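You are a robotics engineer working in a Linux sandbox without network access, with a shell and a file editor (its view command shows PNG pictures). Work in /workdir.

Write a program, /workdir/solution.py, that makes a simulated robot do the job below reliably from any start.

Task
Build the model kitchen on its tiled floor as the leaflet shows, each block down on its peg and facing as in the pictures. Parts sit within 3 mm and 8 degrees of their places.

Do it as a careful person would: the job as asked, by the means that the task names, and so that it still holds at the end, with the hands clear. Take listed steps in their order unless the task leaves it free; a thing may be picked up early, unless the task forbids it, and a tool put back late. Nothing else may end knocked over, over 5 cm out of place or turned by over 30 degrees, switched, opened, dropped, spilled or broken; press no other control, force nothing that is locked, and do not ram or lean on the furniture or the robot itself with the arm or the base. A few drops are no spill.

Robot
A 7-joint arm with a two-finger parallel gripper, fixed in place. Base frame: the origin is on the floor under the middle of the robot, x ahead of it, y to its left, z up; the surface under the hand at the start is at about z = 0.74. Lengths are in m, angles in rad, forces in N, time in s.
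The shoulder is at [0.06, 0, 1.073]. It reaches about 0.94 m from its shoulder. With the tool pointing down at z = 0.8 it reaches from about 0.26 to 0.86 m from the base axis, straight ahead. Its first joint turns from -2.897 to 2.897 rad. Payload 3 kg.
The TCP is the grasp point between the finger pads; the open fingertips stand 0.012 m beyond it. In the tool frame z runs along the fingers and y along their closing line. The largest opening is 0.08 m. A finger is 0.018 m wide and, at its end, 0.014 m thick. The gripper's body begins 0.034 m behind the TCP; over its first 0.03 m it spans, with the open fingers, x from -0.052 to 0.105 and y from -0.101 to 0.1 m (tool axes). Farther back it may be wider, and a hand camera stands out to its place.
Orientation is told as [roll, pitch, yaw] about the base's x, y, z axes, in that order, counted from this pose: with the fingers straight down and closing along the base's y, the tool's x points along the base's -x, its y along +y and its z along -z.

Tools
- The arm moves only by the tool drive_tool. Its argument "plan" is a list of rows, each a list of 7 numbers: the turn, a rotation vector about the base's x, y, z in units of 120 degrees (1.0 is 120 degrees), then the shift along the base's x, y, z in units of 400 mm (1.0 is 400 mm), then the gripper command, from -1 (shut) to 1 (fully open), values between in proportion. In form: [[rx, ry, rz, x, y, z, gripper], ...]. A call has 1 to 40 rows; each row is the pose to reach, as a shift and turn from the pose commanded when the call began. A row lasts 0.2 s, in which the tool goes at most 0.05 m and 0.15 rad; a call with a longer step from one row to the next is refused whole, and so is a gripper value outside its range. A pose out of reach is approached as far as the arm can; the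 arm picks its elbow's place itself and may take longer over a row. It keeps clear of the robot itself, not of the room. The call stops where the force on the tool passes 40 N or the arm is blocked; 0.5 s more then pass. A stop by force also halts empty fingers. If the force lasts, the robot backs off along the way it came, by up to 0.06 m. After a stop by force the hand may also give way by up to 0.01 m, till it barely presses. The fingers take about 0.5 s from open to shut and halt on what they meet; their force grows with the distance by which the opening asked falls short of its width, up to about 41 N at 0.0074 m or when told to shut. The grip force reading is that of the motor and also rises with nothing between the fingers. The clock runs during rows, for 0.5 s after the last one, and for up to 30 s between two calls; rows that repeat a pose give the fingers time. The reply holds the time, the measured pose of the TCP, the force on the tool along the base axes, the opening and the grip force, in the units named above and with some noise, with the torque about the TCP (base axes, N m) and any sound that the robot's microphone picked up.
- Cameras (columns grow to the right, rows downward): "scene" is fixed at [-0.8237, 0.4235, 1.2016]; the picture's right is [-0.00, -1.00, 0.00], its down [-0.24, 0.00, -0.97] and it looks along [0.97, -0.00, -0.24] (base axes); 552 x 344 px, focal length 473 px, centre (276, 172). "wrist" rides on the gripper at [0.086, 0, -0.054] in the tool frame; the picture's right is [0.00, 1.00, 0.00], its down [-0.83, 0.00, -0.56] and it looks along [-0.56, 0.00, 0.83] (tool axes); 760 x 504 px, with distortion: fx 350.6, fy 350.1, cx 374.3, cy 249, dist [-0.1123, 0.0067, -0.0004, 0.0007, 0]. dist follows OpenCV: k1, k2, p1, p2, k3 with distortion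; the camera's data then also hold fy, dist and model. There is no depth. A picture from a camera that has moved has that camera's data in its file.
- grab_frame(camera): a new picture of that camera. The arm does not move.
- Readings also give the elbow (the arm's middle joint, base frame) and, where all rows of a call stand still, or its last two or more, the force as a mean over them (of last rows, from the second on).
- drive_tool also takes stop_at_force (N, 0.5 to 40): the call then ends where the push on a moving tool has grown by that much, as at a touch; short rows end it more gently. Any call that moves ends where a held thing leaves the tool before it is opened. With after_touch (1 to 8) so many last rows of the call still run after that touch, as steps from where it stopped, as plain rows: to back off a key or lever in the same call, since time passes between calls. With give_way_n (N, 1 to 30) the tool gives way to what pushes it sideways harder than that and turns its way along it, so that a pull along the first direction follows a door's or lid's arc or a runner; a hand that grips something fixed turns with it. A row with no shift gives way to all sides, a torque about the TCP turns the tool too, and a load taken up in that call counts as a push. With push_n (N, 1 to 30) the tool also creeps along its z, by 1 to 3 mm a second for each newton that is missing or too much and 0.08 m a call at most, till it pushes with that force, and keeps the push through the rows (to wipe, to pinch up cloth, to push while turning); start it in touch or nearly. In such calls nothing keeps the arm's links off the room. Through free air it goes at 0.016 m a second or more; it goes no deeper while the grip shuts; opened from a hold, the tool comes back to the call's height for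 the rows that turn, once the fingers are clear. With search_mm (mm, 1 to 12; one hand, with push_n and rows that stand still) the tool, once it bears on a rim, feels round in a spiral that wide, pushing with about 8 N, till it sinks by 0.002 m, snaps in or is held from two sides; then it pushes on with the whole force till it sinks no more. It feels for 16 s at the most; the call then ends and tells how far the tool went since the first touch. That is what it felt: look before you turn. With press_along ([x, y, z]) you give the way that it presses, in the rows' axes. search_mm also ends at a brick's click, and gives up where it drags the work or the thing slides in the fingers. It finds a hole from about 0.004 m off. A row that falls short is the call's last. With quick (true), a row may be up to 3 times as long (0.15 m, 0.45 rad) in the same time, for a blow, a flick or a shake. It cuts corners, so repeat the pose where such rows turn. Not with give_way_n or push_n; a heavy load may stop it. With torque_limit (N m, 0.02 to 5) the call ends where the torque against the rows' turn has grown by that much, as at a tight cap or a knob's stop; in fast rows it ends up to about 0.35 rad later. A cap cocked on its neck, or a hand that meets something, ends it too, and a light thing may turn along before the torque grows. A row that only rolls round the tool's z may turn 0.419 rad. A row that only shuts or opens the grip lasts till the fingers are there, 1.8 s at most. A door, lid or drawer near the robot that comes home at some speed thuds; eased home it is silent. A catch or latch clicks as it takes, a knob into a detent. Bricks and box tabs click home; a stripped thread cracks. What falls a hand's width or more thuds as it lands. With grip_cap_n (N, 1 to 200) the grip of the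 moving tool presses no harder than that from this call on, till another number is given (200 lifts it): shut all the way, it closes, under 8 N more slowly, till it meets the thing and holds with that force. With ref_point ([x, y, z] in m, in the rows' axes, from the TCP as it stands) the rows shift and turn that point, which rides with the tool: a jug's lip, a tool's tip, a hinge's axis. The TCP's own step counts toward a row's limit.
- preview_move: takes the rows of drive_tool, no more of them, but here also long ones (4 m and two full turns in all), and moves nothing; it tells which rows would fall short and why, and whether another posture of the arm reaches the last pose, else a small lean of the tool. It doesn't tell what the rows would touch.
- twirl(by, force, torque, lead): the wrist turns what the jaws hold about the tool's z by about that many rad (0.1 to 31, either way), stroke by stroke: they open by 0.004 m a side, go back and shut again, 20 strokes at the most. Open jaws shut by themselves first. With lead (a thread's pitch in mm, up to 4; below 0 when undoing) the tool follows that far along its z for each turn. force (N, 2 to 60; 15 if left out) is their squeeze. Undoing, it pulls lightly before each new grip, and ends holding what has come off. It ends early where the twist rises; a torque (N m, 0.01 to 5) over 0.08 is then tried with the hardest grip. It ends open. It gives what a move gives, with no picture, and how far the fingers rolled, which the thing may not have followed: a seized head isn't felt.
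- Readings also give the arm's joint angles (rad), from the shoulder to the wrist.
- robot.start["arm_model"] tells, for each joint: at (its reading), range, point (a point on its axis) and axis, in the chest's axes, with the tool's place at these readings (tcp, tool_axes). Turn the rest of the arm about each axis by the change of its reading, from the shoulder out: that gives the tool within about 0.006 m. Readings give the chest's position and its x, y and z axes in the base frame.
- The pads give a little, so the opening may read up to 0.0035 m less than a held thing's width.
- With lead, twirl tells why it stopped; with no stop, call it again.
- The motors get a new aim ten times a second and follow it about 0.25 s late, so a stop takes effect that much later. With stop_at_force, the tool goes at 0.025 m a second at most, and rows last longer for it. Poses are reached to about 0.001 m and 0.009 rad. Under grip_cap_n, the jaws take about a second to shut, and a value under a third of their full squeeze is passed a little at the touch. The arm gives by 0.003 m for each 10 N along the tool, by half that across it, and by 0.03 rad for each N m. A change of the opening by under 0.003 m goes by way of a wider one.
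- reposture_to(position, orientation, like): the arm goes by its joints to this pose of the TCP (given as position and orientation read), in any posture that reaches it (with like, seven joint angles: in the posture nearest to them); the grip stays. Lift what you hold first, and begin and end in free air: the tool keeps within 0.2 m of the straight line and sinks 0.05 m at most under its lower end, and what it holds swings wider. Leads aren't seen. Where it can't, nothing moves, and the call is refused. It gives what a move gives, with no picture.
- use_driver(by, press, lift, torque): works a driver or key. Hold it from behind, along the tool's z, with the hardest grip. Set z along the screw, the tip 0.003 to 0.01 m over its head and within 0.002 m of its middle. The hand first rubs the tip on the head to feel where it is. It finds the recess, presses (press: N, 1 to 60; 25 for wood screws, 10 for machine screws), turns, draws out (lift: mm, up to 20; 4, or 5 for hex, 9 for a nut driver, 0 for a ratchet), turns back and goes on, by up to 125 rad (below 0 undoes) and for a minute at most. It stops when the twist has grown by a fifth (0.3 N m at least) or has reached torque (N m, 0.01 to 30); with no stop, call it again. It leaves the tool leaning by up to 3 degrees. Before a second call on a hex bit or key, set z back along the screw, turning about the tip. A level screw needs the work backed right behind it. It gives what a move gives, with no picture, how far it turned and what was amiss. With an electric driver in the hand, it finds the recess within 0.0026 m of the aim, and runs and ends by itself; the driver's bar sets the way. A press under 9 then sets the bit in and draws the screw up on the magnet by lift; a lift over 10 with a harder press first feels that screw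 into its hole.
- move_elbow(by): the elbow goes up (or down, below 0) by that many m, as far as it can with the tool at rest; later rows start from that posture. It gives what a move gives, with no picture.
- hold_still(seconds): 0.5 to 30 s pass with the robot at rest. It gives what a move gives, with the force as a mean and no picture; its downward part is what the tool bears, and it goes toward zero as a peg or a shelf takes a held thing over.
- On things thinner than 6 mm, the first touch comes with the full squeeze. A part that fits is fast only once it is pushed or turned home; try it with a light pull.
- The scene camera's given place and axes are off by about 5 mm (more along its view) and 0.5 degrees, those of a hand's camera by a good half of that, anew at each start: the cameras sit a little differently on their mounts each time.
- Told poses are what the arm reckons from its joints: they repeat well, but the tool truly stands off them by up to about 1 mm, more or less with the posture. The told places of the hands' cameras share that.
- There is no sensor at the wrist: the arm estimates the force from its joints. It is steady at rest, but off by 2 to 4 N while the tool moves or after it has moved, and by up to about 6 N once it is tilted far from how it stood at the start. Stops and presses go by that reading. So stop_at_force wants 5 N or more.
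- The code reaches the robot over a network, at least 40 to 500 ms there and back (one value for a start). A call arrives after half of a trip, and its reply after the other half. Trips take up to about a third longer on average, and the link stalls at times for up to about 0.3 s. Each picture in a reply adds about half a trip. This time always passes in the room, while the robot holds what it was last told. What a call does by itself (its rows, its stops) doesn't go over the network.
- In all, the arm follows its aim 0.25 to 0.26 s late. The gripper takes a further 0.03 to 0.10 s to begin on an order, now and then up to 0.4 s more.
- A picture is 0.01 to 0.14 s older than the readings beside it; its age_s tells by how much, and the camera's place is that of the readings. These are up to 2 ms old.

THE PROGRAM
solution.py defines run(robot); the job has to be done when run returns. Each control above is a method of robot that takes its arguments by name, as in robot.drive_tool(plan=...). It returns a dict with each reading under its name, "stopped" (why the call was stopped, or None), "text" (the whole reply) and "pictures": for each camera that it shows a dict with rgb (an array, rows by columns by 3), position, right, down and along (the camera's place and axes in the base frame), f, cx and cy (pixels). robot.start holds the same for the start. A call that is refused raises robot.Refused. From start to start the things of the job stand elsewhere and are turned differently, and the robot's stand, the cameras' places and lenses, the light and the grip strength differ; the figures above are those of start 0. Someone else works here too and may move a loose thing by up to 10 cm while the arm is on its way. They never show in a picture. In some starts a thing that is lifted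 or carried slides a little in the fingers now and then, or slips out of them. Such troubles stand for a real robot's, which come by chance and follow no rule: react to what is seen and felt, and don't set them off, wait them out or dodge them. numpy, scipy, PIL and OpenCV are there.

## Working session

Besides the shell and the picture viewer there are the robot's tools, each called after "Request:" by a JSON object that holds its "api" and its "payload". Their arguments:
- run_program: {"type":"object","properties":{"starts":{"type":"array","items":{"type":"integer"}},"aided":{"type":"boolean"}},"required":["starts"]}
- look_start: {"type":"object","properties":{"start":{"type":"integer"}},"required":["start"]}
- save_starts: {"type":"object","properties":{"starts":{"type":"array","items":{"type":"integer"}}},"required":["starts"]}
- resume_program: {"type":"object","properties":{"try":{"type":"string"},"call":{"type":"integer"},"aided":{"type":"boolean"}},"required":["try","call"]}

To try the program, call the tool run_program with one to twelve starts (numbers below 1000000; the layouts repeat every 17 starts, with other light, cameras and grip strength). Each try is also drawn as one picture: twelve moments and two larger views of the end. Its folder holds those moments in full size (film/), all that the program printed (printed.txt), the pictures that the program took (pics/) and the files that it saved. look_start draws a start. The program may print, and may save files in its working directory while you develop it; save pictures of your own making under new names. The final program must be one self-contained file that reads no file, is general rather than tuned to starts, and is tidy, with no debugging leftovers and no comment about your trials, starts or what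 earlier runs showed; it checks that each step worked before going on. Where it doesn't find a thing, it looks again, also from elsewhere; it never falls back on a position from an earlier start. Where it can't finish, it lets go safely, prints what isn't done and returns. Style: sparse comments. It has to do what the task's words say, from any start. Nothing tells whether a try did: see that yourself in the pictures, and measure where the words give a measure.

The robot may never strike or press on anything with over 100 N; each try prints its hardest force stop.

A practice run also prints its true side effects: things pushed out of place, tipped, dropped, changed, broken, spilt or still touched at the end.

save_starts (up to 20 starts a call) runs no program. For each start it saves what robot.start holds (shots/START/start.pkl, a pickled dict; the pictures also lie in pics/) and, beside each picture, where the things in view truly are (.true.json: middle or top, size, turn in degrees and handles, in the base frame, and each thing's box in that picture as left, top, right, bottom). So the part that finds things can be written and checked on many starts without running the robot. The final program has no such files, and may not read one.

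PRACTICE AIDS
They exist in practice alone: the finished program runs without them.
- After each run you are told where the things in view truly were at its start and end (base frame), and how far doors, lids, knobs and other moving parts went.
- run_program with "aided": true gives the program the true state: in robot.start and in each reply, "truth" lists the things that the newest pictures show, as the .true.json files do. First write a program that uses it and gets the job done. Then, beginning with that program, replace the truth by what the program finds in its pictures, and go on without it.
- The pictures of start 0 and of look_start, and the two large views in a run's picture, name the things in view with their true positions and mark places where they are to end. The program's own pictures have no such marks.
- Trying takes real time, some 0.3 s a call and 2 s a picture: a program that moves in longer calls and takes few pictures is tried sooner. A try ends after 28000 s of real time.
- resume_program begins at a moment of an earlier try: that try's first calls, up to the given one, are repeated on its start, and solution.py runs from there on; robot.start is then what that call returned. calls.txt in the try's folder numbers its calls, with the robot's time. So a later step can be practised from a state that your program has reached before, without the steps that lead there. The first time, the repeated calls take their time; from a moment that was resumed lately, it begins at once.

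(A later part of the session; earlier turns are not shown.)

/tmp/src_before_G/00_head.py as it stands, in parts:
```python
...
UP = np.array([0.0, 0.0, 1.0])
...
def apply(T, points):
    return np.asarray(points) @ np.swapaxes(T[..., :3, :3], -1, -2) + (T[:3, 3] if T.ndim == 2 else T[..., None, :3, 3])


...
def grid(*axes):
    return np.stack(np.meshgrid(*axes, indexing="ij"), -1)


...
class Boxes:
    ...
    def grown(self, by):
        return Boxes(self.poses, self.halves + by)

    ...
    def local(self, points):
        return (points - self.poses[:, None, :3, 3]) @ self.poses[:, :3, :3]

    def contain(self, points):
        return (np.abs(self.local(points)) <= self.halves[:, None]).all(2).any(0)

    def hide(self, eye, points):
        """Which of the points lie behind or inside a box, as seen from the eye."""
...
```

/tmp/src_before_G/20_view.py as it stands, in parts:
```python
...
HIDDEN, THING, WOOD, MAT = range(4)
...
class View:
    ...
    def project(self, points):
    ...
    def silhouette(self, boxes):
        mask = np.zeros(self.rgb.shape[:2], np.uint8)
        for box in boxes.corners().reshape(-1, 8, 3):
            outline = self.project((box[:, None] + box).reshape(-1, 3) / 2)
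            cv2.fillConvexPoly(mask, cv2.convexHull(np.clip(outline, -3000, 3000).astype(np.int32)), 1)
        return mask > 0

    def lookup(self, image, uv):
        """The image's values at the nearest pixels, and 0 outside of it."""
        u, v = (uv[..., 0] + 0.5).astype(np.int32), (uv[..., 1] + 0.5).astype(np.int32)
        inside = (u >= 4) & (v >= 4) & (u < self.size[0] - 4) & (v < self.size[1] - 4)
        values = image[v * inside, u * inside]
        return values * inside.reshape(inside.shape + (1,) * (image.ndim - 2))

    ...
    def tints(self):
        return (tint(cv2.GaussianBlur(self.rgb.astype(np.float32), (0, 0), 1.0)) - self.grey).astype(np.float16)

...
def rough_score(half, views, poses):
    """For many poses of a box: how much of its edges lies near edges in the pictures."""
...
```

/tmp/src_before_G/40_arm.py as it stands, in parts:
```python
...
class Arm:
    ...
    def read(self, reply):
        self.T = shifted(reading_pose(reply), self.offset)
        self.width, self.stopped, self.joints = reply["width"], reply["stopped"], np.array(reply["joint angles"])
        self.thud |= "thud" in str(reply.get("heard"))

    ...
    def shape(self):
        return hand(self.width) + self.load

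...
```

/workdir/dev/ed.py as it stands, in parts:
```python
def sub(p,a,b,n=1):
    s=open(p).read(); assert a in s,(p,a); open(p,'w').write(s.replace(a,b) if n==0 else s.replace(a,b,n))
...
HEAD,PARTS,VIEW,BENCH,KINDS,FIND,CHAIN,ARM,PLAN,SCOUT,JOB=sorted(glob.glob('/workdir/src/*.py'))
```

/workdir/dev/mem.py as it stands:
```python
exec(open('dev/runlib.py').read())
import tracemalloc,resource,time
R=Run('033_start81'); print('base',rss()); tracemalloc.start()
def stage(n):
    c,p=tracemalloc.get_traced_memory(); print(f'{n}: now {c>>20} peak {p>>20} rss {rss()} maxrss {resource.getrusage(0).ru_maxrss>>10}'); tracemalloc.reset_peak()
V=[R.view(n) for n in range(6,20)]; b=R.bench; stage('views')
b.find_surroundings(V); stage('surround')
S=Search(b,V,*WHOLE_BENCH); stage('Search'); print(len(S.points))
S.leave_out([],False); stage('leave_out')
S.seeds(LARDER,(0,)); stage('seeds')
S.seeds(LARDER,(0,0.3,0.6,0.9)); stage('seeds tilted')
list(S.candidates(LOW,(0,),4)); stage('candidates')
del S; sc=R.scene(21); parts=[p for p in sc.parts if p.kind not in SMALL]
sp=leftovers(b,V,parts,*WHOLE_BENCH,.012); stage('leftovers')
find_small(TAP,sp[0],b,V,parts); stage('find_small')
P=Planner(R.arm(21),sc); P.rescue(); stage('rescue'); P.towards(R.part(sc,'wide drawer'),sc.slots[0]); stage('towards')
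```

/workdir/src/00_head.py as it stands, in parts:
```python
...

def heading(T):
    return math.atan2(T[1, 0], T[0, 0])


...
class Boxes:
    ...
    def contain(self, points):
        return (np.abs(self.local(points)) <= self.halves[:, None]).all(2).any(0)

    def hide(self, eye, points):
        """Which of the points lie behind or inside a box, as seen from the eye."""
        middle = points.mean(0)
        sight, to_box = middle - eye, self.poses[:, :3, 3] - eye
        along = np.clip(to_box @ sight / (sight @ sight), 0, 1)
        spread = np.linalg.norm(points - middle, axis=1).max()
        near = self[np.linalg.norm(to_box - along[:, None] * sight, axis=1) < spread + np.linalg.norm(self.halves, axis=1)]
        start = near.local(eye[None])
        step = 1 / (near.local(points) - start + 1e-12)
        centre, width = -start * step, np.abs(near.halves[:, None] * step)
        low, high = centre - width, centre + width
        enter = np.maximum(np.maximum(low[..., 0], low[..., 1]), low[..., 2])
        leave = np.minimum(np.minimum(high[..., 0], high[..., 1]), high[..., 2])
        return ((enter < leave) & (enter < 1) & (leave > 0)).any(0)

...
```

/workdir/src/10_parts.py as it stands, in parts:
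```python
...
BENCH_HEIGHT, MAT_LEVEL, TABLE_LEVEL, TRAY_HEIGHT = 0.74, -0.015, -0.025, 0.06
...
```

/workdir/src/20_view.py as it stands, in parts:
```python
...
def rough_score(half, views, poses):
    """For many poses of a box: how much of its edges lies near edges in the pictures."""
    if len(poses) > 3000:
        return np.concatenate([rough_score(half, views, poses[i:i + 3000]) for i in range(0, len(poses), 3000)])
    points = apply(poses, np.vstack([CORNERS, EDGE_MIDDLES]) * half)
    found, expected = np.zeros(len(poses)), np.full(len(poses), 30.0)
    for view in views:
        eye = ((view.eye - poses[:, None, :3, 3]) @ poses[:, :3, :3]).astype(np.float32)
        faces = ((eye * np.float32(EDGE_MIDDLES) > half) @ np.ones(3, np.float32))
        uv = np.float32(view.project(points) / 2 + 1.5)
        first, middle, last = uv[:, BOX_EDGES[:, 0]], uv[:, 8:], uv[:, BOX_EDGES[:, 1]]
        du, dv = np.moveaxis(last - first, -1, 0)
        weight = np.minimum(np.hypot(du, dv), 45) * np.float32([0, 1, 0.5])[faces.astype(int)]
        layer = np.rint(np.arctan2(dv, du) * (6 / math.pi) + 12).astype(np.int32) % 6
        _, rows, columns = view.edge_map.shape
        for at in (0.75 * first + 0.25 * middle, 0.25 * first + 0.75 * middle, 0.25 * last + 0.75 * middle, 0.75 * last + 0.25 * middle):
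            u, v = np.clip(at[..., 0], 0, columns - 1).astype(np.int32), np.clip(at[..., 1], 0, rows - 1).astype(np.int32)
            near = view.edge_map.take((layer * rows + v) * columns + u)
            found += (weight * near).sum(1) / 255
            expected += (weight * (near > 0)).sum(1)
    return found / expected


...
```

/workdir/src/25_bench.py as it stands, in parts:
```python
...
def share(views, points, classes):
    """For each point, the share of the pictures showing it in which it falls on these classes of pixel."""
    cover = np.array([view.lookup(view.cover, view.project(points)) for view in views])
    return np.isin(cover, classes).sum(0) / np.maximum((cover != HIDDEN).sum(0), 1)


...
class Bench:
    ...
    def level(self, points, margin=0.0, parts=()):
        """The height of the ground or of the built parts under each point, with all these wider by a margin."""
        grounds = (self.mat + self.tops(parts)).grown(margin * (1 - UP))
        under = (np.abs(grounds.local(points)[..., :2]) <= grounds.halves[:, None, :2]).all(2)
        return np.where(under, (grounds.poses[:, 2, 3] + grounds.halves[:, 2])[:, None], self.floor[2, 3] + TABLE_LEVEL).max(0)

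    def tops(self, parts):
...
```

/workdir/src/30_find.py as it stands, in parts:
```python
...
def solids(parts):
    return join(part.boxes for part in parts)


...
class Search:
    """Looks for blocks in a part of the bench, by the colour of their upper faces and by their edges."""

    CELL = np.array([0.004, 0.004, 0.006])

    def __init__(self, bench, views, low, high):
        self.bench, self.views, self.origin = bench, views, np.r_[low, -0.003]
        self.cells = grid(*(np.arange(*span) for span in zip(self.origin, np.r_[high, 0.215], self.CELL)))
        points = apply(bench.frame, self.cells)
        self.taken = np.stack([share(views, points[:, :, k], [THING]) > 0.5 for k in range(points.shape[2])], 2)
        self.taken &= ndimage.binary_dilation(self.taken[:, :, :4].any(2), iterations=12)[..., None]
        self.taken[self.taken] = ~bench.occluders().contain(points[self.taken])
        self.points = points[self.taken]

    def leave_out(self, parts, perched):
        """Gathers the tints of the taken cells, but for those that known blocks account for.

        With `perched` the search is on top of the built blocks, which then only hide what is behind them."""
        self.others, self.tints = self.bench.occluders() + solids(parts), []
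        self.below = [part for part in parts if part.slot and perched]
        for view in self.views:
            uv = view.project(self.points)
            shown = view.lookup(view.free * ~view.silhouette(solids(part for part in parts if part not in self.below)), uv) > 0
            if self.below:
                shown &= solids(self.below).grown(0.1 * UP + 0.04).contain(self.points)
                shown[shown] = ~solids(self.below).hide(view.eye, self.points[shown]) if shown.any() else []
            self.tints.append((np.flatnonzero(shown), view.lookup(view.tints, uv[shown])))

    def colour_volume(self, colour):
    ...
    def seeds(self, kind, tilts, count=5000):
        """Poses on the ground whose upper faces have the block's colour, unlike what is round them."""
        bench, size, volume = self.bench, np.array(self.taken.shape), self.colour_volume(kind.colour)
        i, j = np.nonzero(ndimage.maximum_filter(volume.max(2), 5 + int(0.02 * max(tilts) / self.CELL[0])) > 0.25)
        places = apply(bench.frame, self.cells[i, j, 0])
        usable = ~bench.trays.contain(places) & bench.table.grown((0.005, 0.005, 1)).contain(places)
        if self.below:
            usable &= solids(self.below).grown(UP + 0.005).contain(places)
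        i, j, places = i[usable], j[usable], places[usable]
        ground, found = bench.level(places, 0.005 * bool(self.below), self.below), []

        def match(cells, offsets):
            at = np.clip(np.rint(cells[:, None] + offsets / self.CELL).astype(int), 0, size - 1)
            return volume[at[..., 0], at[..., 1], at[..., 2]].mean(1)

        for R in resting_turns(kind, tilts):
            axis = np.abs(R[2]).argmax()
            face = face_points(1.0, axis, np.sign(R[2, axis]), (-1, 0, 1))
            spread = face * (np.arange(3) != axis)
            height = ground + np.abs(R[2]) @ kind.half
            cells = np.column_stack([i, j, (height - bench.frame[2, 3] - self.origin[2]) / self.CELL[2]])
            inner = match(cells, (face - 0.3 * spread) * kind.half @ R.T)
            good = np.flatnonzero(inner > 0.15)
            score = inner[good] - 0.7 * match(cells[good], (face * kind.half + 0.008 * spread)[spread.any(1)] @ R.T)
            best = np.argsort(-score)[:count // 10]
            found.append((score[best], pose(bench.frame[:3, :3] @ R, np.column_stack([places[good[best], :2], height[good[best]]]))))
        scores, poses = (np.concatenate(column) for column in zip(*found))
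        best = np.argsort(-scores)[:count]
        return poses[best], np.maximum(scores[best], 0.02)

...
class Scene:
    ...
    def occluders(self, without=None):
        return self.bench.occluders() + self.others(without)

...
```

```bash
cd /workdir; cat src/50_scout.py
```

```text
# ---------------------------------------------------------------- looking

WHOLE_BENCH = (-0.72, -0.24), (0.78, 0.42)
SURVEY = (((0.08, 0.02, 0.3), (0.3, 0.08), 1.3), ((0.22, 0.14, 0.35), (0.24, 0.18), 0), ((0.44, 0.14, 0.35), (0.45, 0.18), 0),
          ((0.6, 0.0, 0.33), (0.42, 0.06), -1.2), ((0.44, -0.17, 0.33), (0.46, 0.0), 0), ((0.22, -0.19, 0.33), (0.24, -0.02), 0))
FACES = list(itertools.product(range(3), (-1, 1)))


class Scout:
    """Takes the pictures that keep the scene up to date. `amiss` lists the spots that want a new look."""

    def __init__(self, arm, scene):
        self.arm, self.scene, self.amiss, self.surveys = arm, scene, [], 0

    def keep_high(self, level):
        """Keeps the hand above the tallest block, wherever that may stand, and above what may lie on the kitchen."""
        arm = self.arm
        self.scene.unknown = Boxes(pose(p=(0, 0, level)), (2, 2, 0.15)) + solids(self.scene.built()).grown(0.045 * UP)
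        lowest = apply(arm.T, hand(arm.grip).corners())[:, 2].min()
        if lowest < level + 0.17:
            arm.follow([shifted(arm.T, (level + 0.17 - lowest) * UP)])
        arm.grip = WIDEST

    def look_from_any(self, poses):
        """A picture from the first of these poses that the arm can get to, or None."""
        arm, obstacles = self.arm, self.scene.obstacles()
        slack, gap = arm.room(poses, obstacles)
        for T in poses[(slack > 0.1) & (gap > 0) & (hand(WIDEST).clearance(poses, obstacles) > 0.018)][:8]:
            if arm.travel(T, obstacles, WIDEST):
                return arm.look()
        return None

    def look_from(self, frame, eye, target, bearing):
        """A picture from as near to the wanted place as the arm can get."""
        arm, eye, target = self.arm, apply(frame, eye), apply(frame, target)
        pull, swing, rise = grid(np.arange(-0.06, 0.25, 0.02), np.arange(-1.2, 1.3, 0.3), (0, 0.025, 0.05)).reshape(-1, 3).T
        eyes = eye + pull[:, None] * unit((arm.chain.shoulder - eye) * (1, 1, 0)) + rise[:, None] * UP
        poses = arm.aimed(eyes, target, heading(frame) + bearing + swing)
        return self.look_from_any(poses[np.argsort(np.abs(pull) + 0.06 * np.abs(swing) + rise)]) or arm.look()

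    def find_bench(self):
        arm, scene = self.arm, self.scene
        level, bearing = BENCH_HEIGHT - TABLE_LEVEL, arm.chain.bearing(arm.T)
        self.keep_high(level + MAT_LEVEL)
        for swing in (0, -0.5, 0.5, -1.0, 1.0, -1.5, 1.5):
            frame = pose(turn_z(np.clip(bearing + swing, -1.7, 1.7)), (*arm.chain.shoulder[:2], level))
            floor, clarity = find_floor(self.look_from(frame, (0.40, 0, 0.42), (0.49, 0, 0), 0), level)
            if clarity > 0.15:
                break
        else:
            raise Unfinished("the tiled floor was not found")
        facing = floor @ pose(turn_z(math.pi * (floor[:3, 1] @ (floor[:3, 3] - arm.chain.shoulder) < 0)))
        views = [self.look_from(facing, eye, (0, 0, 0), bearing) for eye, bearing in
                 (((0.17, 0, 0.27), math.pi), ((-0.17, 0, 0.27), 0), ((0, -0.05, 0.28), math.pi / 2), ((0, -0.16, 0.24), math.pi / 2))]
        floor, mount = calibrate(views, floor)
        arm.adopt(views, mount, floor_grey(views, floor))
        scene.bench = bench = Bench(views, floor, arm.chain.shoulder)
        views.append(self.look_from(bench.frame, (0, 0.0, 0.3), (0, 0.29, 0.08), math.pi / 2))
        bench.find_leaflet(views[3:])
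        views += self.survey()
        bench.find_surroundings(views)
        self.update(views, *WHOLE_BENCH)
        if scene.missing():
            self.update(self.survey(), *WHOLE_BENCH)

    def survey(self):
        """Pictures of the whole bench, from other places each time."""
        frame = self.scene.bench.frame
        shift = 0.05 * min(self.surveys, 1) * np.array([math.cos(2.4 * self.surveys), math.sin(2.4 * self.surveys), 0])
        self.surveys += 1
        self.keep_high(frame[2, 3])
        views = [self.look_from(frame, shift + (0, 0.08, 0.33), (0, 0.13, 0), math.pi / 2)]
        for side, (eye, target, swing) in itertools.product((-1, 1), SURVEY):
            views.append(self.look_from(frame, shift + np.multiply(eye, (side, 1, 1)), (side * target[0], target[1], 0), math.pi / 2 - side * swing))
        return views

    def recover(self):
        """Looks round the spot where something is amiss, and over the whole bench if a block stays missing."""
        frame, spot = self.scene.bench.frame, self.amiss[-1]
        x, y, _ = apply(inverse(frame), spot)
        self.keep_high(frame[2, 3])
        views = [self.look_from(frame, (x + dx, min(y + dy, 0.16), 0.3), (x, y, 0), math.pi / 2 + swing)
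                 for dx, dy, swing in ((-0.16, 0, -1.0), (-0.06, -0.14, 0), (0.06, -0.14, 0), (0.16, 0, 1.0), (0, 0.07, 0))]
        self.amiss = [other for other in self.amiss if np.linalg.norm((other - spot)[:2]) > 0.1]
        self.follow_floor(views)
        self.update(views, np.maximum((x - 0.24, y - 0.24), WHOLE_BENCH[0]), np.minimum((x + 0.24, y + 0.24), WHOLE_BENCH[1]))
        if self.scene.missing() and not self.amiss:
            self.update(self.survey(), *WHOLE_BENCH)

    def follow_floor(self, views):
        """Finds the tiled floor anew, with what is built on it, if it has been shifted."""
        scene, floor = self.scene, self.scene.bench.floor
        outline, others, views = scene.outline(), solids(scene.loose()), nearest_views(views, floor[:3, 3], 5)
        if len(views) < 3:
            return

        def rated(T, reaches):
            T = fit(outline, T, views, others, reaches, SNUG * SLIDING)
            return agreement(outline, T, views, others)[0], T

        share, found = rated(floor, (5, 3, 2))
        if share < 0.4:
            shifts = np.arange(-0.12, 0.121, 0.006)
            poses = twisted(floor, grid(shifts, shifts, [0], [0], [0], np.arange(-0.6, 0.61, 0.04)).reshape(-1, 6), floor[:3, 3])
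            scores = rough_score(FLOOR.halves[0], views, poses @ FLOOR.poses[0])
            other = max((rated(T, (10, 7, 5, 3, 2)) for T in poses[np.argsort(-scores)[:30]]), key=lambda pair: pair[0])
            found = other[1] if other[0] > share + 0.15 else floor
        if distance(found, floor) > 0.0025 or angle_between(found, floor) > 0.02:
            scene.bench.floor = found
            for part in scene.built():
                part.T = found @ inverse(floor) @ part.T

    def update(self, views, low, high):
        """Drops the blocks that are no longer where they were, and searches a part of the bench for the missing ones."""
        scene, bench = self.scene, self.scene.bench
        scene.parts = [part for part in scene.parts if not self.absent(part, views)]
        kinds = [kind for kind in scene.missing() if kind not in SMALL]
        found = Search(bench, views, low, high).find(kinds, scene.parts) if kinds else []
        scene.parts += found
        for part in found:
            near = nearest_views(views, part.centre, 8)
            part.T = refit(part, near[:6], scene.occluders(part), bench)[0]
            orient(part, near, scene.occluders(part), close=False)
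            part.views = near[1::-1]
        for kind in SMALL:
            if kind in scene.missing():
                spots = leftovers(bench, views, scene.parts, low, high, 0.012)
                fits = sorted((find_small(kind, spot, bench, views, scene.parts) for spot in spots[:6]), key=lambda pair: -pair[0])
                scene.parts += [part for rating, part in fits[:1] if rating > 0.92 - 0.02 * self.surveys]
        scene.unknown = Boxes()

    def absent(self, part, views, held=Boxes()):
        outline, others = part.kind.outline, self.scene.occluders(part) + held
        views = nearest_views(views, part.centre, 3)
        share, amount = agreement(outline, fit(outline, part.T, views, others, (5, 3, 2), 1.5 * TIGHT), views, others)
        return amount > 0.15 * outline.size * len(views) and share < (0.2 if part.slot else 0.3)

    def lose(self, part, why):
        self.scene.parts.remove(part)
        self.amiss.append(part.centre)
        raise Mishap(f"the {part.kind.name} {why}")

    def watch(self, view, spot, held=Boxes()):
        """Checks that the loose blocks round a spot are still where they were."""
        for part in self.scene.loose():
            if np.linalg.norm(part.centre - spot) < 0.16 and self.absent(part, [view], held):
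                self.lose(part, "is no longer where it was")

    def track(self, part, view):
        """Refines a block's pose on a close picture."""
        outline, others, bench = part.kind.outline, self.scene.occluders(part), self.scene.bench
        if len(outline.visible(view, part.T, others)[0]) < 0.1 * outline.size:
            return
        T, share = refit(part, [view], others, bench)
        unmoved = agreement(outline, fit(outline, part.T, [view], others, (5, 3, 2), TIGHT), [view], others)[0]
        if max(share, unmoved) < 0.4:
            self.lose(part, "is not where it was")
        if share > unmoved + 0.1:
            part.T, part.views = T, []
        part.views = part.views[-2:] + [view]
        part.T = refit(part, part.views, others, bench)[0]

    def close_look(self, part, views):
        """A close picture of the faces that may be the block's front and have not been seen well, or None."""
        arm, kind, others = self.arm, part.kind, self.scene.occluders(part)
        normals = np.array([sign * part.T[:3, axis] for axis, sign in FACES])
        points = np.array([apply(part.T, face_points(kind.half, axis, sign, (-0.7, 0, 0.7))) for axis, sign in FACES])

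        def quality(eye):
            sight = eye - points.mean(1)
            shown = 1 - others.hide(eye, points.reshape(-1, 3)).reshape(6, -1).mean(1)
            facing = np.clip(((unit(sight) * normals).sum(1) - 0.22) / 0.45, 0, 1) ** (1 if len(views) < 2 else 3)
            return facing * shown ** 2 / np.maximum(np.linalg.norm(sight, axis=1), 0.15)

        fronts = np.array([-(part.T @ Q)[:3, 1] for Q in [np.eye(4)] + part.rivals])
        wanted = np.where((normals @ fronts.T > 0.9).any(1), 1.0, 0.25) / (1 + 0.6 * sum(quality(view.eye) for view in views))
        away, elevation, azimuth = grid((0.15, 0.19, 0.24, 0.3), np.radians((26, 36, 48, 62)), np.arange(16) * math.pi / 8).reshape(-1, 3).T
        eyes = part.centre - away[:, None] * np.column_stack([np.cos(elevation) * np.cos(azimuth), np.cos(elevation) * np.sin(azimuth), -np.sin(elevation)])
        poses = arm.aimed(eyes, part.centre, azimuth)
        gains = np.array([quality(eye) @ wanted for eye in eyes]) * (1 - 0.04 * np.abs(arm.chain.split(poses)[0] - arm.chain.split(arm.T)[0]))
        for view in views:
            gains *= np.minimum(np.linalg.norm(eyes - view.eye, axis=1) / 0.1, 1)
        return self.look_from_any(poses[np.argsort(-gains)][:(gains > 0).sum()])

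    def inspect(self, part):
        """Takes close pictures of a block until it is plain how it lies, or no further picture helps."""
        scene, views = self.scene, []
        part.inspections += 1
        while len(views) < 6:
            view = self.close_look(part, views)
            if view is None:
                break
            views.append(view)
            others = scene.occluders(part)
            if part.kind not in SMALL or len(views) > 3:
                self.track(part, view)
                orient(part, [view], others, close=True)
            elif len(views) == 3:
                part.T, share = refind_small(part, scene.bench, views, [other for other in scene.parts if other is not part])
                if share < 0.35:
                    self.lose(part, "is not where it was")
                part.ways, part.views = Part(part.kind, part.T).ways, list(views)
                orient(part, views, others, close=True)
            else:
                continue
            if not part.rivals:
                break
        part.inspected = True

    def locate(self, slot, view, hiding):
        """A slot's pose as one picture shows it, by the kitchen round it and by the block below."""
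        scene, floor = self.scene, self.scene.bench.floor
        others = hiding + solids(scene.loose())
        outline = scene.outline().near(slot.T[:3, 3] - slot.kind.half * UP, 0.13)
        seen = fit(outline, floor, [view], others, (7, 5, 3, 2), np.repeat([0.0015, 0.005], 3))
        share, amount = agreement(outline, seen, [view], others)
        if share < 0.25 and amount > 60:
            self.amiss.append(floor[:3, 3])
            raise Mishap("the kitchen is not where it was")
        if slot.on is None:
            return seen @ slot.T
        others += solids(part for part in scene.built() if part.slot is not slot.on)
        below = fit(slot.on.kind.outline, seen @ slot.on.T, [view], others, (3, 2, 2), np.array([3e-4, 3e-4, 1e-4, 1e-3, 1e-3, 0.01]))
        return below @ inverse(slot.on.T) @ slot.T

    def aligned(self, slot, view):
        """The picture with its camera's place corrected, so that it shows the slot just where the scene has it."""
        return view.within(self.locate(slot, view, Boxes()) @ inverse(self.scene.place(slot)))

    def misfit(self, part, views):
        """A block's pose on or round its peg, how well the pictures bear that out, and how far its edges are off."""
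        kind, others = part.kind, self.scene.occluders(part)
        in_sight = agreement(kind.marked, part.T, views, others)[1] + 1

        def rated(T, play):
            T = fit(kind.marked, T, views, others, (8, 5, 3, 2), play)
            share, amount = agreement(kind.marked, T, views, others)
            return share * min(1.0, 1.1 * amount / in_sight), T

        share, T = rated(part.T, np.repeat([0.001, 0.02], 3))
        if share < 0.7:
            lean = min(0.2, 0.003 / kind.half[:2].min())
            steps = np.random.default_rng(0).normal((0, 0, 0.003, 0, 0, 0), (0.003, 0.003, 0.0015, lean, lean, 0.1), (80, 6))
            other = max((rated(twisted(part.T, step, part.centre), SNUG) for step in steps), key=lambda pair: pair[0])
            share, T = other if other[0] > share + 0.1 else (share, T)
        seen = kind.marked.points[np.concatenate([kind.marked.visible(view, T, others)[0] for view in views])]
        return T, share, np.linalg.norm(apply(T, seen) - apply(part.T, seen), axis=1).max(initial=0)

    def verify(self, part, slot, views):
        """Checks that a block sits in its slot, on closer pictures if these leave doubt."""
        scene, views = self.scene, [self.aligned(slot, view) for view in views]
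        part.T = min(scene.place(slot) @ part.kind.likenesses, key=lambda T: angle_between(T, part.T))
        for looks in range(3):
            T, share, off = self.misfit(part, views)
            view = self.close_look(part, views) if looks < 2 and (share < 0.55 or off > 0.0028) else None
            if view is None:
                break
            views = views[:3 if looks else 1] + [self.aligned(slot, view)]
        if share > 0.35 and off < 0.0035:
            part.slot = slot
            return
        scene.unseat(part)
        if share <= 0.35:
            self.lose(part, "has left its place")
        part.T = T
        raise Mishap(f"the {part.kind.name} does not sit right")

    def check_kitchen(self):
        """Looks over the finished kitchen; True if the uppermost blocks, and so all, are still in their places."""
        scene = self.scene
        self.keep_high(scene.bench.frame[2, 3])
        views = [self.look_from(scene.bench.floor, (x, -0.13, 0.27), (0.2 * x, 0.02, 0.05), math.pi / 2 + 4 * x) for x in (0, -0.13, 0.13)]
        scene.unknown = Boxes()
        for part in scene.uppermost():
            self.verify(part, part.slot, views)
        return True
```

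```bash
cd /workdir; cat src/60_job.py; cat dev/logger.py
```

```text
# ---------------------------------------------------------------- the job

HOVER, ABOVE_PEG = 0.018, 0.009
IN_HAND, SLID = np.array([[0.0005, 0.0005, 0.001, 0.004, 0.02, 0.004], [0.0015, 0.0005, 0.004, 0.004, 0.08, 0.004]])


class Builder:
    """`held` is the block in the hand, and `hold` its pose in the tool's frame."""

    def __init__(self, robot):
        self.arm, self.scene = Arm(robot), Scene()
        self.scout, self.planner = Scout(self.arm, self.scene), Planner(self.arm, self.scene)
        self.held, self.hold, self.grasp, self.deadlocks = None, None, None, 0

    def build(self):
        self.scout.find_bench()
        mishaps = 0
        for _ in range(250):
            if self.arm.thud:
                self.arm.thud = False
                self.scout.amiss.insert(0, self.scene.bench.floor[:3, 3])
            try:
                if self.held:
                    self.set_down()
                elif self.scout.amiss:
                    self.scout.recover()
                elif self.scene.open_slots():
                    self.advance(self.scene.open_slots()[0])
                elif self.scout.check_kitchen():
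                    return
            except Mishap as mishap:
                print(f"Trying again: {mishap}.")
                mishaps += 1
                if mishaps > 25:
                    break
                self.back_off()
        raise Unfinished("too much went wrong")

    def advance(self, slot):
        """Inspects a block or moves one, whichever is next needed to fill the slot."""
        scene, planner = self.scene, self.planner
        if not any(part.kind is slot.kind for part in scene.loose()):
            if self.scout.surveys > 5:
                raise Unfinished(f"the {slot.kind.name} was not found")
            return self.scout.update(self.scout.survey(), *WHOLE_BENCH)
        move = planner.rescue()
        for part in sorted((part for part in scene.loose() if part.kind is slot.kind), key=lambda part: distance(part.T, scene.place(slot))):
            if not move and not part.inspected:
                return self.scout.inspect(part)
            if not move and part.rivals and part.inspections < 2:
                move = planner.aside(part, part.boxes.grown(0.03))
            move = move or planner.towards(part, slot)
        if not move:
            self.deadlocks += 1
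            if self.deadlocks > 4:
                raise Unfinished(f"no way was found to bring the {slot.kind.name} to its place")
            planner.failures.clear()
            self.scout.lose(part, "seems out of reach as it lies")
        if not move.part.inspected:
            return self.scout.inspect(move.part)
        self.take(move.part, move.grasp)
        self.put(move.goal, move.slot)

    def travel(self, target, opening, onward):
        arm = self.arm
        if not arm.travel(target, self.scene.obstacles(), opening, onward):
            self.check_grip()
            self.planner.failures.append(onward)
            if arm.stopped:
                self.scene.unknown += (fingers(arm.width) + arm.load).moved(arm.T).grown(0.01)
                self.scout.amiss.append(arm.T[:3, 3])
            raise Mishap("the arm did not get where it was sent")

    def opening(self, tool, width, obstacles, most):
        """As wide an opening round a block as the things beside it allow."""
        poses = backed(tool, np.array([0, 0.02, 0.04])[:, None])
        openings = np.minimum(width + np.arange(2 * FINGER_TRAVEL, most + MM, 0.002), WIDEST)
        gaps = np.array([fingers(opening).clearance(poses, obstacles).min() for opening in openings])
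        return openings[np.flatnonzero(gaps >= np.minimum(gaps[0] - 0.0003, (openings - width) / 2))[-1]]

    def take(self, part, grasp):
        arm, scene = self.arm, self.scene
        planned, widest = skewed(part.T @ grasp.pose, part.skew), across(grasp.width, part.skew)
        opening = self.opening(planned, widest, scene.obstacles(part), 0.012 if grasp.by_peg else 0.022)
        self.travel(backed(planned, STAND_OFF), opening, planned)
        view = arm.look()
        self.scout.track(part, view)
        self.scout.watch(view, part.centre)
        tool = skewed(part.T @ grasp.pose, part.skew)
        if distance(tool, planned) > 0.006 or angle_between(tool, planned) > 0.12:
            raise Mishap(f"the {part.kind.name} lies otherwise than it seemed")
        ground = fingers(opening).clearance(tool[None], scene.bench.fixtures())[0]
        tool = shifted(tool, (0.003 if grasp.by_peg else np.clip(0.0012 - ground, 0, 0.002)) * UP)
        arm.follow([backed(tool, STAND_OFF - 0.005)])
        if not (arm.creep(backed(tool, 0.004), 0.004) and arm.creep(tool, 0.002)) or grasp.by_peg and not arm.touch(0.012):
            self.planner.failures.append(tool)
            arm.follow([backed(arm.T, STAND_OFF)], 0.01)
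            self.scout.lose(part, "could not be reached")
        arm.set_grip(0.0)
        felt = grasp.width if grasp.makeshift or part.skew else min(2 * part.kind.half, key=lambda side: abs(side - 0.0004 - arm.width))
        if not max(grasp.width - 0.004, 0.001) < arm.width < widest + 0.002 or abs(felt - grasp.width) > MM:
            arm.set_grip(opening)
            arm.follow([backed(arm.T, STAND_OFF)], 0.01)
            self.scout.lose(part, "was not gripped as planned")
        scene.parts.remove(part)
        part.moves, part.views, part.slot = part.moves + 1, [], None
        self.held, self.hold, self.grasp = part, inverse(grasp.pose), grasp
        if not part.skew:
            actual = inverse(arm.T) @ part.T
            pitch = turn_vector(actual[:3, :3] @ grasp.pose[:3, :3]) * (0, 1, 0)
            self.hold = twisted(self.hold, np.r_[(actual - self.hold)[:3, 3] * (1, 0, 1), pitch], self.hold[:3, 3])
        arm.follow([shifted(arm.T, (0.012 if grasp.by_peg else 0.025) * UP)], 0.008)
        self.check_hold(loose=bool(part.skew or grasp.makeshift))
        if not grasp.makeshift and arm.load[:1].contain(PAD).mean() < 0.4 * grasp.contact and arm.touch(0.035):
            self.release(arm.T @ self.hold, None)
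            raise Mishap(f"the {part.kind.name} slid too far in the fingers")

    def check_grip(self):
        arm, part = self.arm, self.held
        if part and arm.width < max(self.grasp.width - 0.0055, 0.001):
            self.held, arm.load = None, Boxes()
            self.scout.amiss.append(apply(arm.T, self.hold[:3, 3]))
            raise Mishap(f"the {part.kind.name} slipped out of the fingers")

    def check_hold(self, loose=False):
        """Measures how the block sits in the fingers, where it may have slid down. Returns the picture."""
        self.check_grip()
        arm, view, kind = self.arm, self.arm.look(), self.held.kind
        tool = view.told @ inverse(arm.camera)
        level = tool @ pose(turn([0, math.atan2(tool[2, 0], tool[2, 2]), 0]))
        before, pads = inverse(level) @ tool @ self.hold, apply(inverse(level) @ tool, PAD)
        views, others = [view.within(level)], self.scene.others().grown(0.001).moved(inverse(level))
        in_sight = agreement(kind.marked, before, views, others)[1] + 1

        def rated(T, reaches, play):
            T = fit(kind.marked, T, views, others, reaches, SNUG if loose else play)
            share, amount = agreement(kind.marked, T, views, others)
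            x, _, z = (T - before)[:3, 3]
            doubt = min(20 * math.hypot(x, max(z, 0)), 0.12) + 0.25 * angle_between(T, before) + (not kind.boxes.moved(T).contain(pads).any())
            return share * min(1.0, 1.1 * amount / in_sight) - doubt, T

        share, T = rated(before, (8, 5, 3, 2), IN_HAND)
        least = share + 0.06
        for enough, xs, drops, angles in ((0.85, (-3, 0, 3), range(0, 31, 3), [0]), (0.6, range(-12, 13, 4), range(0, 31, 5), np.arange(-3, 4) / 5)):
            for step in grid(np.multiply(xs, MM), [0], np.multiply(drops, -MM), [0], angles, [0]).reshape(-1, 6) if share < enough and in_sight > 30 else ():
                other = rated(twisted(before, step, np.zeros(3)), (12, 8, 5, 3, 2), SLID)
                share, T = other if other[0] > max(share, least) else (share, T)
        self.hold, self.share = inverse(tool) @ level @ T, share
        arm.load = self.held.kind.boxes.moved(self.hold)
        return view

    def hover_pose(self, goal):
        """A tool pose a little above the goal, and aside from it where that gives more room."""
        shape, obstacles, tool = self.arm.shape(), self.scene.obstacles(), goal @ inverse(self.hold)
        offsets = grid((-12, -6, -3, 0, 3, 6, 12), (-24, -12, 0, 12, 24), [0]).reshape(-1, 3) * MM @ goal[:3, :3].T

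        def gaps(shifts, cap):
            return shape.clearance(shifted(tool, shifts.reshape(-1, 3)), obstacles, cap).reshape(len(offsets), -1).min(1)

        coming = gaps(offsets[:, None] + np.outer((HOVER, 0.04, 0.08, 0.14), UP), 0.01)
        sliding = gaps(offsets[:, None] * np.array([0.35, 0.7, 1])[:, None] + ABOVE_PEG * UP, 0.003)
        return shifted(tool, offsets[np.argmax(coming + 3 * sliding - 0.15 * np.linalg.norm(offsets, axis=1))] + HOVER * UP)

    def put(self, goal, slot, leeway=0.006):
        """Takes the block to a slot or a free place, where it may come to bear `leeway` higher than expected."""
        arm, scene, part = self.arm, self.scene, self.held
        for attempt in range(4):
            if attempt:
                arm.follow([shifted(arm.T, ABOVE_PEG * UP), self.hover_pose(goal)], 0.005)
            else:
                self.travel(self.hover_pose(goal), 0.0, goal @ inverse(self.hold))
            view = self.check_hold()
            self.scout.watch(view, goal[:3, 3], arm.load.moved(arm.T))
            if slot:
                places = self.scout.locate(slot, view, arm.load.moved(arm.T)) @ part.kind.likenesses
                goal = min(places, key=lambda T: angle_between(T, goal))
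            height = self.lower(goal, feel=slot is not None and attempt > 1)
            if abs(height) < 0.0028 if slot else height < leeway:
                return self.release(goal, slot)
            if not slot:
                scene.unknown += part.kind.body.moved(goal).grown(0.01)
                self.scout.amiss.append(goal[:3, 3])
                break
        self.planner.failures.append(goal @ self.grasp.pose)
        raise Mishap(f"the {part.kind.name} did not go down")

    def lower(self, goal, feel):
        """Lowers the block until it bears, and tells how far above the goal that is."""
        arm, tool = self.arm, goal @ inverse(self.hold)
        above = shifted(tool, ABOVE_PEG * UP)
        aside = (apply(arm.T, self.hold[:3, 3]) - goal[:3, 3]) * (1, 1, 0)
        if arm.creep(shifted(above, aside), 0.003) and arm.creep(above, 0.003):
            arm.settle(above, apply(self.hold, -self.held.kind.half * UP))
            for _ in range(3):
                before = arm.T[2, 3]
                touched = arm.touch(before - tool[2, 3] + 0.015)
                if not touched or arm.T[2, 3] < tool[2, 3] + 0.0012 or arm.T[2, 3] > before - 0.0004:
                    break
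            if feel and arm.T[2, 3] > tool[2, 3] + 0.0025:
                arm.feel_for_hole()
        self.check_grip()
        return arm.T[2, 3] - tool[2, 3]

    def release(self, goal, slot):
        arm, scene, part = self.arm, self.scene, self.held
        part.T, part.inspected = goal, not part.rivals
        arm.set_grip(self.opening(arm.T, arm.width, scene.obstacles(), 0.012))
        self.held, arm.load = None, Boxes()
        scene.parts.append(part)
        arm.follow([backed(arm.T, 0.01), backed(arm.T, STAND_OFF)], 0.012)
        view = arm.look()
        if slot:
            self.scout.verify(part, slot, [view])
        else:
            self.scout.track(part, view)

    def set_down(self):
        """Puts the block in the hand on any free place."""
        arm, part = self.arm, self.held
        self.check_hold()
        part.T = arm.T @ self.hold
        grasps = np.rec.array([(inverse(self.hold), self.grasp.width, self.grasp.contact, False, False)], GRASP)
        move = self.planner.shifting(part, grasps, np.zeros(1), self.scene.kitchen())
        if not np.isfinite(move.cost):
            grasps.pose[0] = self.grasp.pose
            move = self.planner.shifting(part, grasps, np.zeros(1), self.scene.kitchen())
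        if not np.isfinite(move.cost):
            raise Unfinished(f"no free place was found for the {part.kind.name}")
        self.put(move.goal, None, HOVER - 0.003)

    def back_off(self):
        self.arm.creep(shifted(self.arm.T, 0.03 * UP), 0.005)

    def leave(self):
        """Lets go of what is still held, where it bears on something, and takes the hand clear."""
        arm = self.arm
        if self.held:
            arm.touch(0.3)
            arm.set_grip(min(arm.width + 0.012, WIDEST))
            arm.follow([backed(arm.T, STAND_OFF)], 0.012)
        self.scout.keep_high(BENCH_HEIGHT + 0.06)


def run(robot):
    builder = Builder(robot)
    try:
        builder.build()
        print("The kitchen is built.")
    except (Unfinished, Mishap, robot.Refused) as reason:
        print(f"Stopped: {reason}. Not in place: {', '.join(slot.kind.name for slot in builder.scene.open_slots())}.")
    builder.leave()


import pickle, time, traceback
class Logged:
    def __init__(self, robot):
        self._r, self._n, self._f, self.pics = robot, 0, open('log.txt', 'w', buffering=1), 0
        self.start, self.Refused, self.t = robot.start, robot.Refused, 0
    def note(self, *a): print('#', *a, file=self._f)
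    def __getattr__(self, name):
        def call(**k):
            r = getattr(self._r, name)(**k); self._n += 1; self.t = r.get('t', self.t)
            o = {a: b for a, b in k.items() if a not in ('plan', 'camera')}
            if name == 'grab_frame': self.pics += 1; print(' ', self._n, 'pic', self.pics, file=self._f)
            elif 'position' in r:
                print(' ', self._n, f"t={r['t']:.0f} cpu={time.process_time():.0f} n={len(k.get('plan', ()))}", o or '', r['position'], 'w', r['width'], 'F', r['contact_force'], 'q', *[f'{q:.1f}' for q in r['joint angles']], str(r['stopped'] or '')[:75], str(r.get('sound') or r.get('sounds') or ''), file=self._f)
            return r
        return call
def _fmt(x, B):
    if isinstance(x, Part): return f'<{x.kind.name} {_fmt(x.T, B)} riv{len(x.rivals)}>'
    if isinstance(x, (Slot,)): return 'slot'
    if isinstance(x, Move): return f'Move({x.cost:.1f} {_fmt(x.part, B)} -> {_fmt(x.goal, B)} {"SLOT" if x.slot else "aside"})'
    if isinstance(x, np.record): return f'grasp(w{x.width*1000:.0f} c{x.contact:.2f}{" P" if x.by_peg else " H" if x.makeshift else ""} at{np.round(x.pose[:3,3]*1000)} z{np.round(x.pose[:3,2],2)} x{np.round(x.pose[:3,0],1)})'
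    if isinstance(x, np.ndarray) and x.shape == (4, 4):
        L = inverse(B.scene.bench.floor) @ x if B.scene.bench else x
        return f'({L[0,3]*1000:.1f},{L[1,3]*1000:.1f},{L[2,3]*1000:.1f} y{math.degrees(heading(L)):.1f} t{math.degrees(math.acos(np.clip(L[2,2],-1,1))):.1f})'
    if isinstance(x, tuple): return ' '.join(_fmt(y, B) for y in x)
    if isinstance(x, (float, np.floating)): return f'{x:.4f}'
    if isinstance(x, (View, list, Boxes)): return ''
    return str(x)
_run, _Builder = run, Builder
def run(robot):
    global Builder
    R = Logged(robot); B = _Builder(R); Builder = lambda robot: B; states = []
    if 'RESUME' in globals(): RESUME(B)
    def trace(obj, name, before=False, extra=None, only=None):
        f = getattr(obj, name)
        def g(*a, **k):
            if before: R.note(name, _fmt(a, B))
            try: r = f(*a, **k)
            except (Mishap, Unfinished) as e:
                if not getattr(e, 'told', 0): R.note('!!', name, e); e.told = 1
                raise
            if not before and (not only or only(r)): R.note(name, _fmt(a, B), '=>', _fmt(r, B), extra(*a) if extra else '')
            return r
        setattr(obj, name, g)
    def state():
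        return dict(call=R._n, pic=R.pics, T=B.arm.T, width=B.arm.width, hold=B.hold, held=B.held and B.held.kind.name, floor=B.scene.bench and B.scene.bench.floor,
                    parts=[(p.kind.name, p.T, p.slot and B.scene.slots.index(p.slot), p.ways, p.inspected) for p in B.scene.parts])
    look = B.arm.look
    def look2():
        v = look(); states.append(state()); v.number = R.pics
        d = (v.told @ inverse(B.arm.camera))[:3, 3] - B.arm.T[:3, 3]
        if B.scene.bench and np.abs(d).max() > 0.0005: R.note('creep', np.round(d * 1000, 1))
        return v
    B.arm.look = look2
    def holdinfo(*a):
        D = B.hold @ B.grasp.pose
        return f'share {B.share:.2f} d {np.round((B.hold[:3,3]-inverse(B.grasp.pose)[:3,3])*1000,1)} rot {np.round(np.degrees(turn_vector(D[:3,:3])),1)}'
    for n in ('take', 'put', 'set_down'): trace(B, n, True)
    for n in ('inspect', 'recover', 'check_kitchen'): trace(B.scout, n, True)
    trace(B, 'check_hold', extra=holdinfo); trace(B, 'lower', extra=lambda goal, *a: _fmt(B.arm.T @ B.hold, B)); trace(B, 'travel', only=lambda r: 0)
    trace(B.scout, 'update', extra=lambda *a: 'missing ' + str([k.name for k in B.scene.missing()]) + '\n# ' + '\n# '.join(_fmt(p, B) for p in B.scene.loose()))
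    trace(B.scout, 'track', only=lambda r: 0); trace(B.scout, 'locate', only=lambda r: 0); trace(B.scout, 'misfit'); trace(B.scout, 'verify', only=lambda r: 0); trace(B.arm, 'go_by_joints'); trace(B.scout, 'watch', only=lambda r: 0); trace(B.arm, 'route', only=lambda r: r is None)
    G = globals()
    for n in ('refit', 'find_small', 'refind_small'):
        def w(f=G[n], n=n):
            def g(*a, **k):
                r = f(*a, **k)
                if not len(B.scene.unknown) or n == 'find_small': R.note('   ', n, _fmt(r, B))
                return r
            return g
        G[n] = w()
    o = G['orient']
    def o2(part, views, others, close):
        o(part, views, others, close)
        if close: R.note('    orient', part.kind.name, np.round(sorted([-x for x, Q in part.ways])[:5], 1))
    G['orient'] = o2
    ag = G['agreement']; last = [None]
    def ag2(*a, **k):
        last[0] = ag(*a, **k); return last[0]
    G['agreement'] = ag2
    trace(B.scout, 'absent', extra=lambda p, *a: f'{last[0][0]:.2f} {last[0][1]/len(p.kind.outline.points):.2f}', only=lambda r: r or last[0][0] < .45 and last[0][1] > 30)
    loc = B.scout.locate
    def loc2(*a):
        r = loc(*a)
        if last[0][0] < .55: R.note('    locate share', np.round(last[0], 2))
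        return r
    B.scout.locate = loc2
    seen = collections.Counter(); back = B.back_off
    def back2():
        import sys
        key = str(sys.exc_info()[1]); seen[key] += 1
        if seen[key] > 4 or R.t > 3500: raise Unfinished('DEV abort')
        back()
    B.back_off = back2
    try: _run(R)
    except Exception:
        R.note(traceback.format_exc()); print(traceback.format_exc()[-900:])
    finally:
        print(f't={R.t:.0f} cpu={time.process_time():.0f} pics={R.pics} open={len(B.scene.open_slots())}')
        b = B.scene.bench
        pickle.dump(dict(states=states, mount=B.arm.mount, camera=B.arm.camera, grey=B.arm.grey, offset=B.arm.offset,
                         bench=b and {k: (v.poses, v.halves) if isinstance(v, Boxes) else v for k, v in vars(b).items()}), open('log.pkl', 'wb'))
```

```bash
cd /workdir; cat dev/ed.py; cp -r src /tmp/src_033; python3 - <<'EOF'
exec(open('dev/ed.py').read())
sub(HEAD,'''def heading(T):''','''def in_batches(function, items, size=10000):
    return np.concatenate([function(items[i:i + size]) for i in range(0, max(len(items), 1), size)])


def heading(T):''')
sub(HEAD,'''        return (np.abs(self.local(points)) <= self.halves[:, None]).all(2).any(0)
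''','''        return in_batches(lambda some: (np.abs(self.local(some)) <= self.halves[:, None]).all(2).any(0), points)
''')
sub(HEAD,'''        middle = points.mean(0)
        sight, to_box''','''        if len(points) > 10000:
            return in_batches(functools.partial(self.hide, eye), points)
        middle = points.mean(0)
        sight, to_box''')
sub(VIEW,'''        return np.concatenate([rough_score(half, views, poses[i:i + 3000]) for i in range(0, len(poses), 3000)])
''','''        return in_batches(functools.partial(rough_score, half, views), poses, 3000)
''')
sub(BENCH,'''        under = (np.abs(grounds.local(points)[..., :2]) <= grounds.halves[:, None, :2]).all(2)
        return np.where(under, (grounds.poses[:, 2, 3] + grounds.halves[:, 2])[:, None], self.floor[2, 3] + TABLE_LEVEL).max(0)
''','''        heights = grounds.poses[:, 2, 3:] + grounds.halves[:, 2:]

        def highest(some):
            under = (np.abs(grounds.local(some)[..., :2]) <= grounds.halves[:, None, :2]).all(2)
            return np.where(under, heights, self.floor[2, 3] + TABLE_LEVEL).max(0)

        return in_batches(highest, points)
''')
sub(FIND,'''        self.bench, self.views, self.origin = bench, views, np.r_[low, -0.003]
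        self.cells = grid(*(np.arange(*span) for span in zip(self.origin, np.r_[high, 0.215], self.CELL)))
        points = apply(bench.frame, self.cells)
        self.taken = np.stack([share(views, points[:, :, k], [THING]) > 0.5 for k in range(points.shape[2])], 2)
        self.taken &= ndimage.binary_dilation(self.taken[:, :, :4].any(2), iterations=12)[..., None]
        self.taken[self.taken] = ~bench.occluders().contain(points[self.taken])
        self.points = points[self.taken]
''','''        self.bench, self.views = bench, views
        xs, ys, zs = (np.arange(*span) for span in zip((*low, self.BOTTOM), (*high, self.TOP), self.CELL))
        points = np.stack([np.float32(apply(bench.frame, grid(xs, ys, [z])[:, :, 0])) for z in zs], 2)
        self.taken = np.stack([share(views, points[:, :, k], [THING]) > 0.5 for k in range(len(zs))], 2)
        self.taken &= ndimage.binary_dilation(self.taken[:, :, :4].any(2), iterations=12)[..., None]
        self.taken[self.taken] = ~bench.occluders().contain(points[self.taken])
        self.places, self.points = points[:, :, 0].astype(float), points[self.taken]
''')
sub(FIND,'''    CELL = np.array([0.004, 0.004, 0.006])
''','''    CELL, BOTTOM, TOP = np.array([0.004, 0.004, 0.006]), -0.003, 0.215
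''')
sub(FIND,'''        for view in self.views:
            uv = view.project(self.points)
            shown = view.lookup(view.free * ~view.silhouette(solids(part for part in parts if part not in self.below)), uv) > 0
            if self.below:
                shown &= solids(self.below).grown(0.1 * UP + 0.04).contain(self.points)
                shown[shown] = ~solids(self.below).hide(view.eye, self.points[shown]) if shown.any() else []
            self.tints.append((np.flatnonzero(shown), view.lookup(view.tints, uv[shown])))
''','''        known, below = solids(part for part in parts if part not in self.below), solids(self.below)
        wanted = below.grown(0.1 * UP + 0.04).contain(self.points) if self.below else True
        for view in self.views:
            uv = in_batches(view.project, self.points)
            shown = wanted & (view.lookup(view.free * ~view.silhouette(known), uv) > 0)
            if self.below and shown.any():
                shown[shown] = ~below.hide(view.eye, self.points[shown])
            self.tints.append((shown, view.lookup(view.tints, uv[shown])))
''')
sub(FIND,'''        places = apply(bench.frame, self.cells[i, j, 0])
''','''        places = self.places[i, j]
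''')
sub(FIND,'''(height - bench.frame[2, 3] - self.origin[2]) / self.CELL[2]''','''(height - bench.frame[2, 3] - self.BOTTOM) / self.CELL[2]''')
EOF
grep -n "origin\|\.cells" src/30_find.py dev/*.py | head -20; time python3 dev/mem.py
```

```text
def sub(p,a,b,n=1):
    s=open(p).read(); assert a in s,(p,a); open(p,'w').write(s.replace(a,b) if n==0 else s.replace(a,b,n))
def span(p,a,b=None):
    s=open(p).read(); i=s.index(a); return s[i:s.index(b,i)] if b else s[i:]
def rep(p,a,b,new): sub(p,span(p,a,b),new)
import glob
HEAD,PARTS,VIEW,BENCH,KINDS,FIND,CHAIN,ARM,PLAN,SCOUT,JOB=sorted(glob.glob('/workdir/src/*.py'))
src/30_find.py:228:    origin = spot - (0.06, 0.06, 0.03)
src/30_find.py:229:    points = origin + grid(np.arange(96), np.arange(96), np.arange(56)).reshape(-1, 3) * cell
src/30_find.py:239:        at = np.clip(np.rint((apply(poses, samples) - origin) / cell).astype(int), 0, np.array(volume.shape) - 1)
base 85
views: now 20 peak 21 rss 108 maxrss 108
surround: now 56 peak 73 rss 158 maxrss 164
Search: now 69 peak 119 rss 181 maxrss 218
814559
leave_out: now 96 peak 131 rss 231 maxrss 231
seeds: now 96 peak 120 rss 232 maxrss 231
seeds tilted: now 96 peak 188 rss 263 maxrss 300
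candidates: now 103 peak 133 rss 265 maxrss 300
leftovers: now 63 peak 103 rss 266 maxrss 300
find_small: now 63 peak 136 rss 274 maxrss 300
rescue: now 65 peak 105 rss 275 maxrss 300
towards: now 66 peak 110 rss 276 maxrss 300
real	0m29.969s
user	0m29.734s
sys	0m0.216s
```

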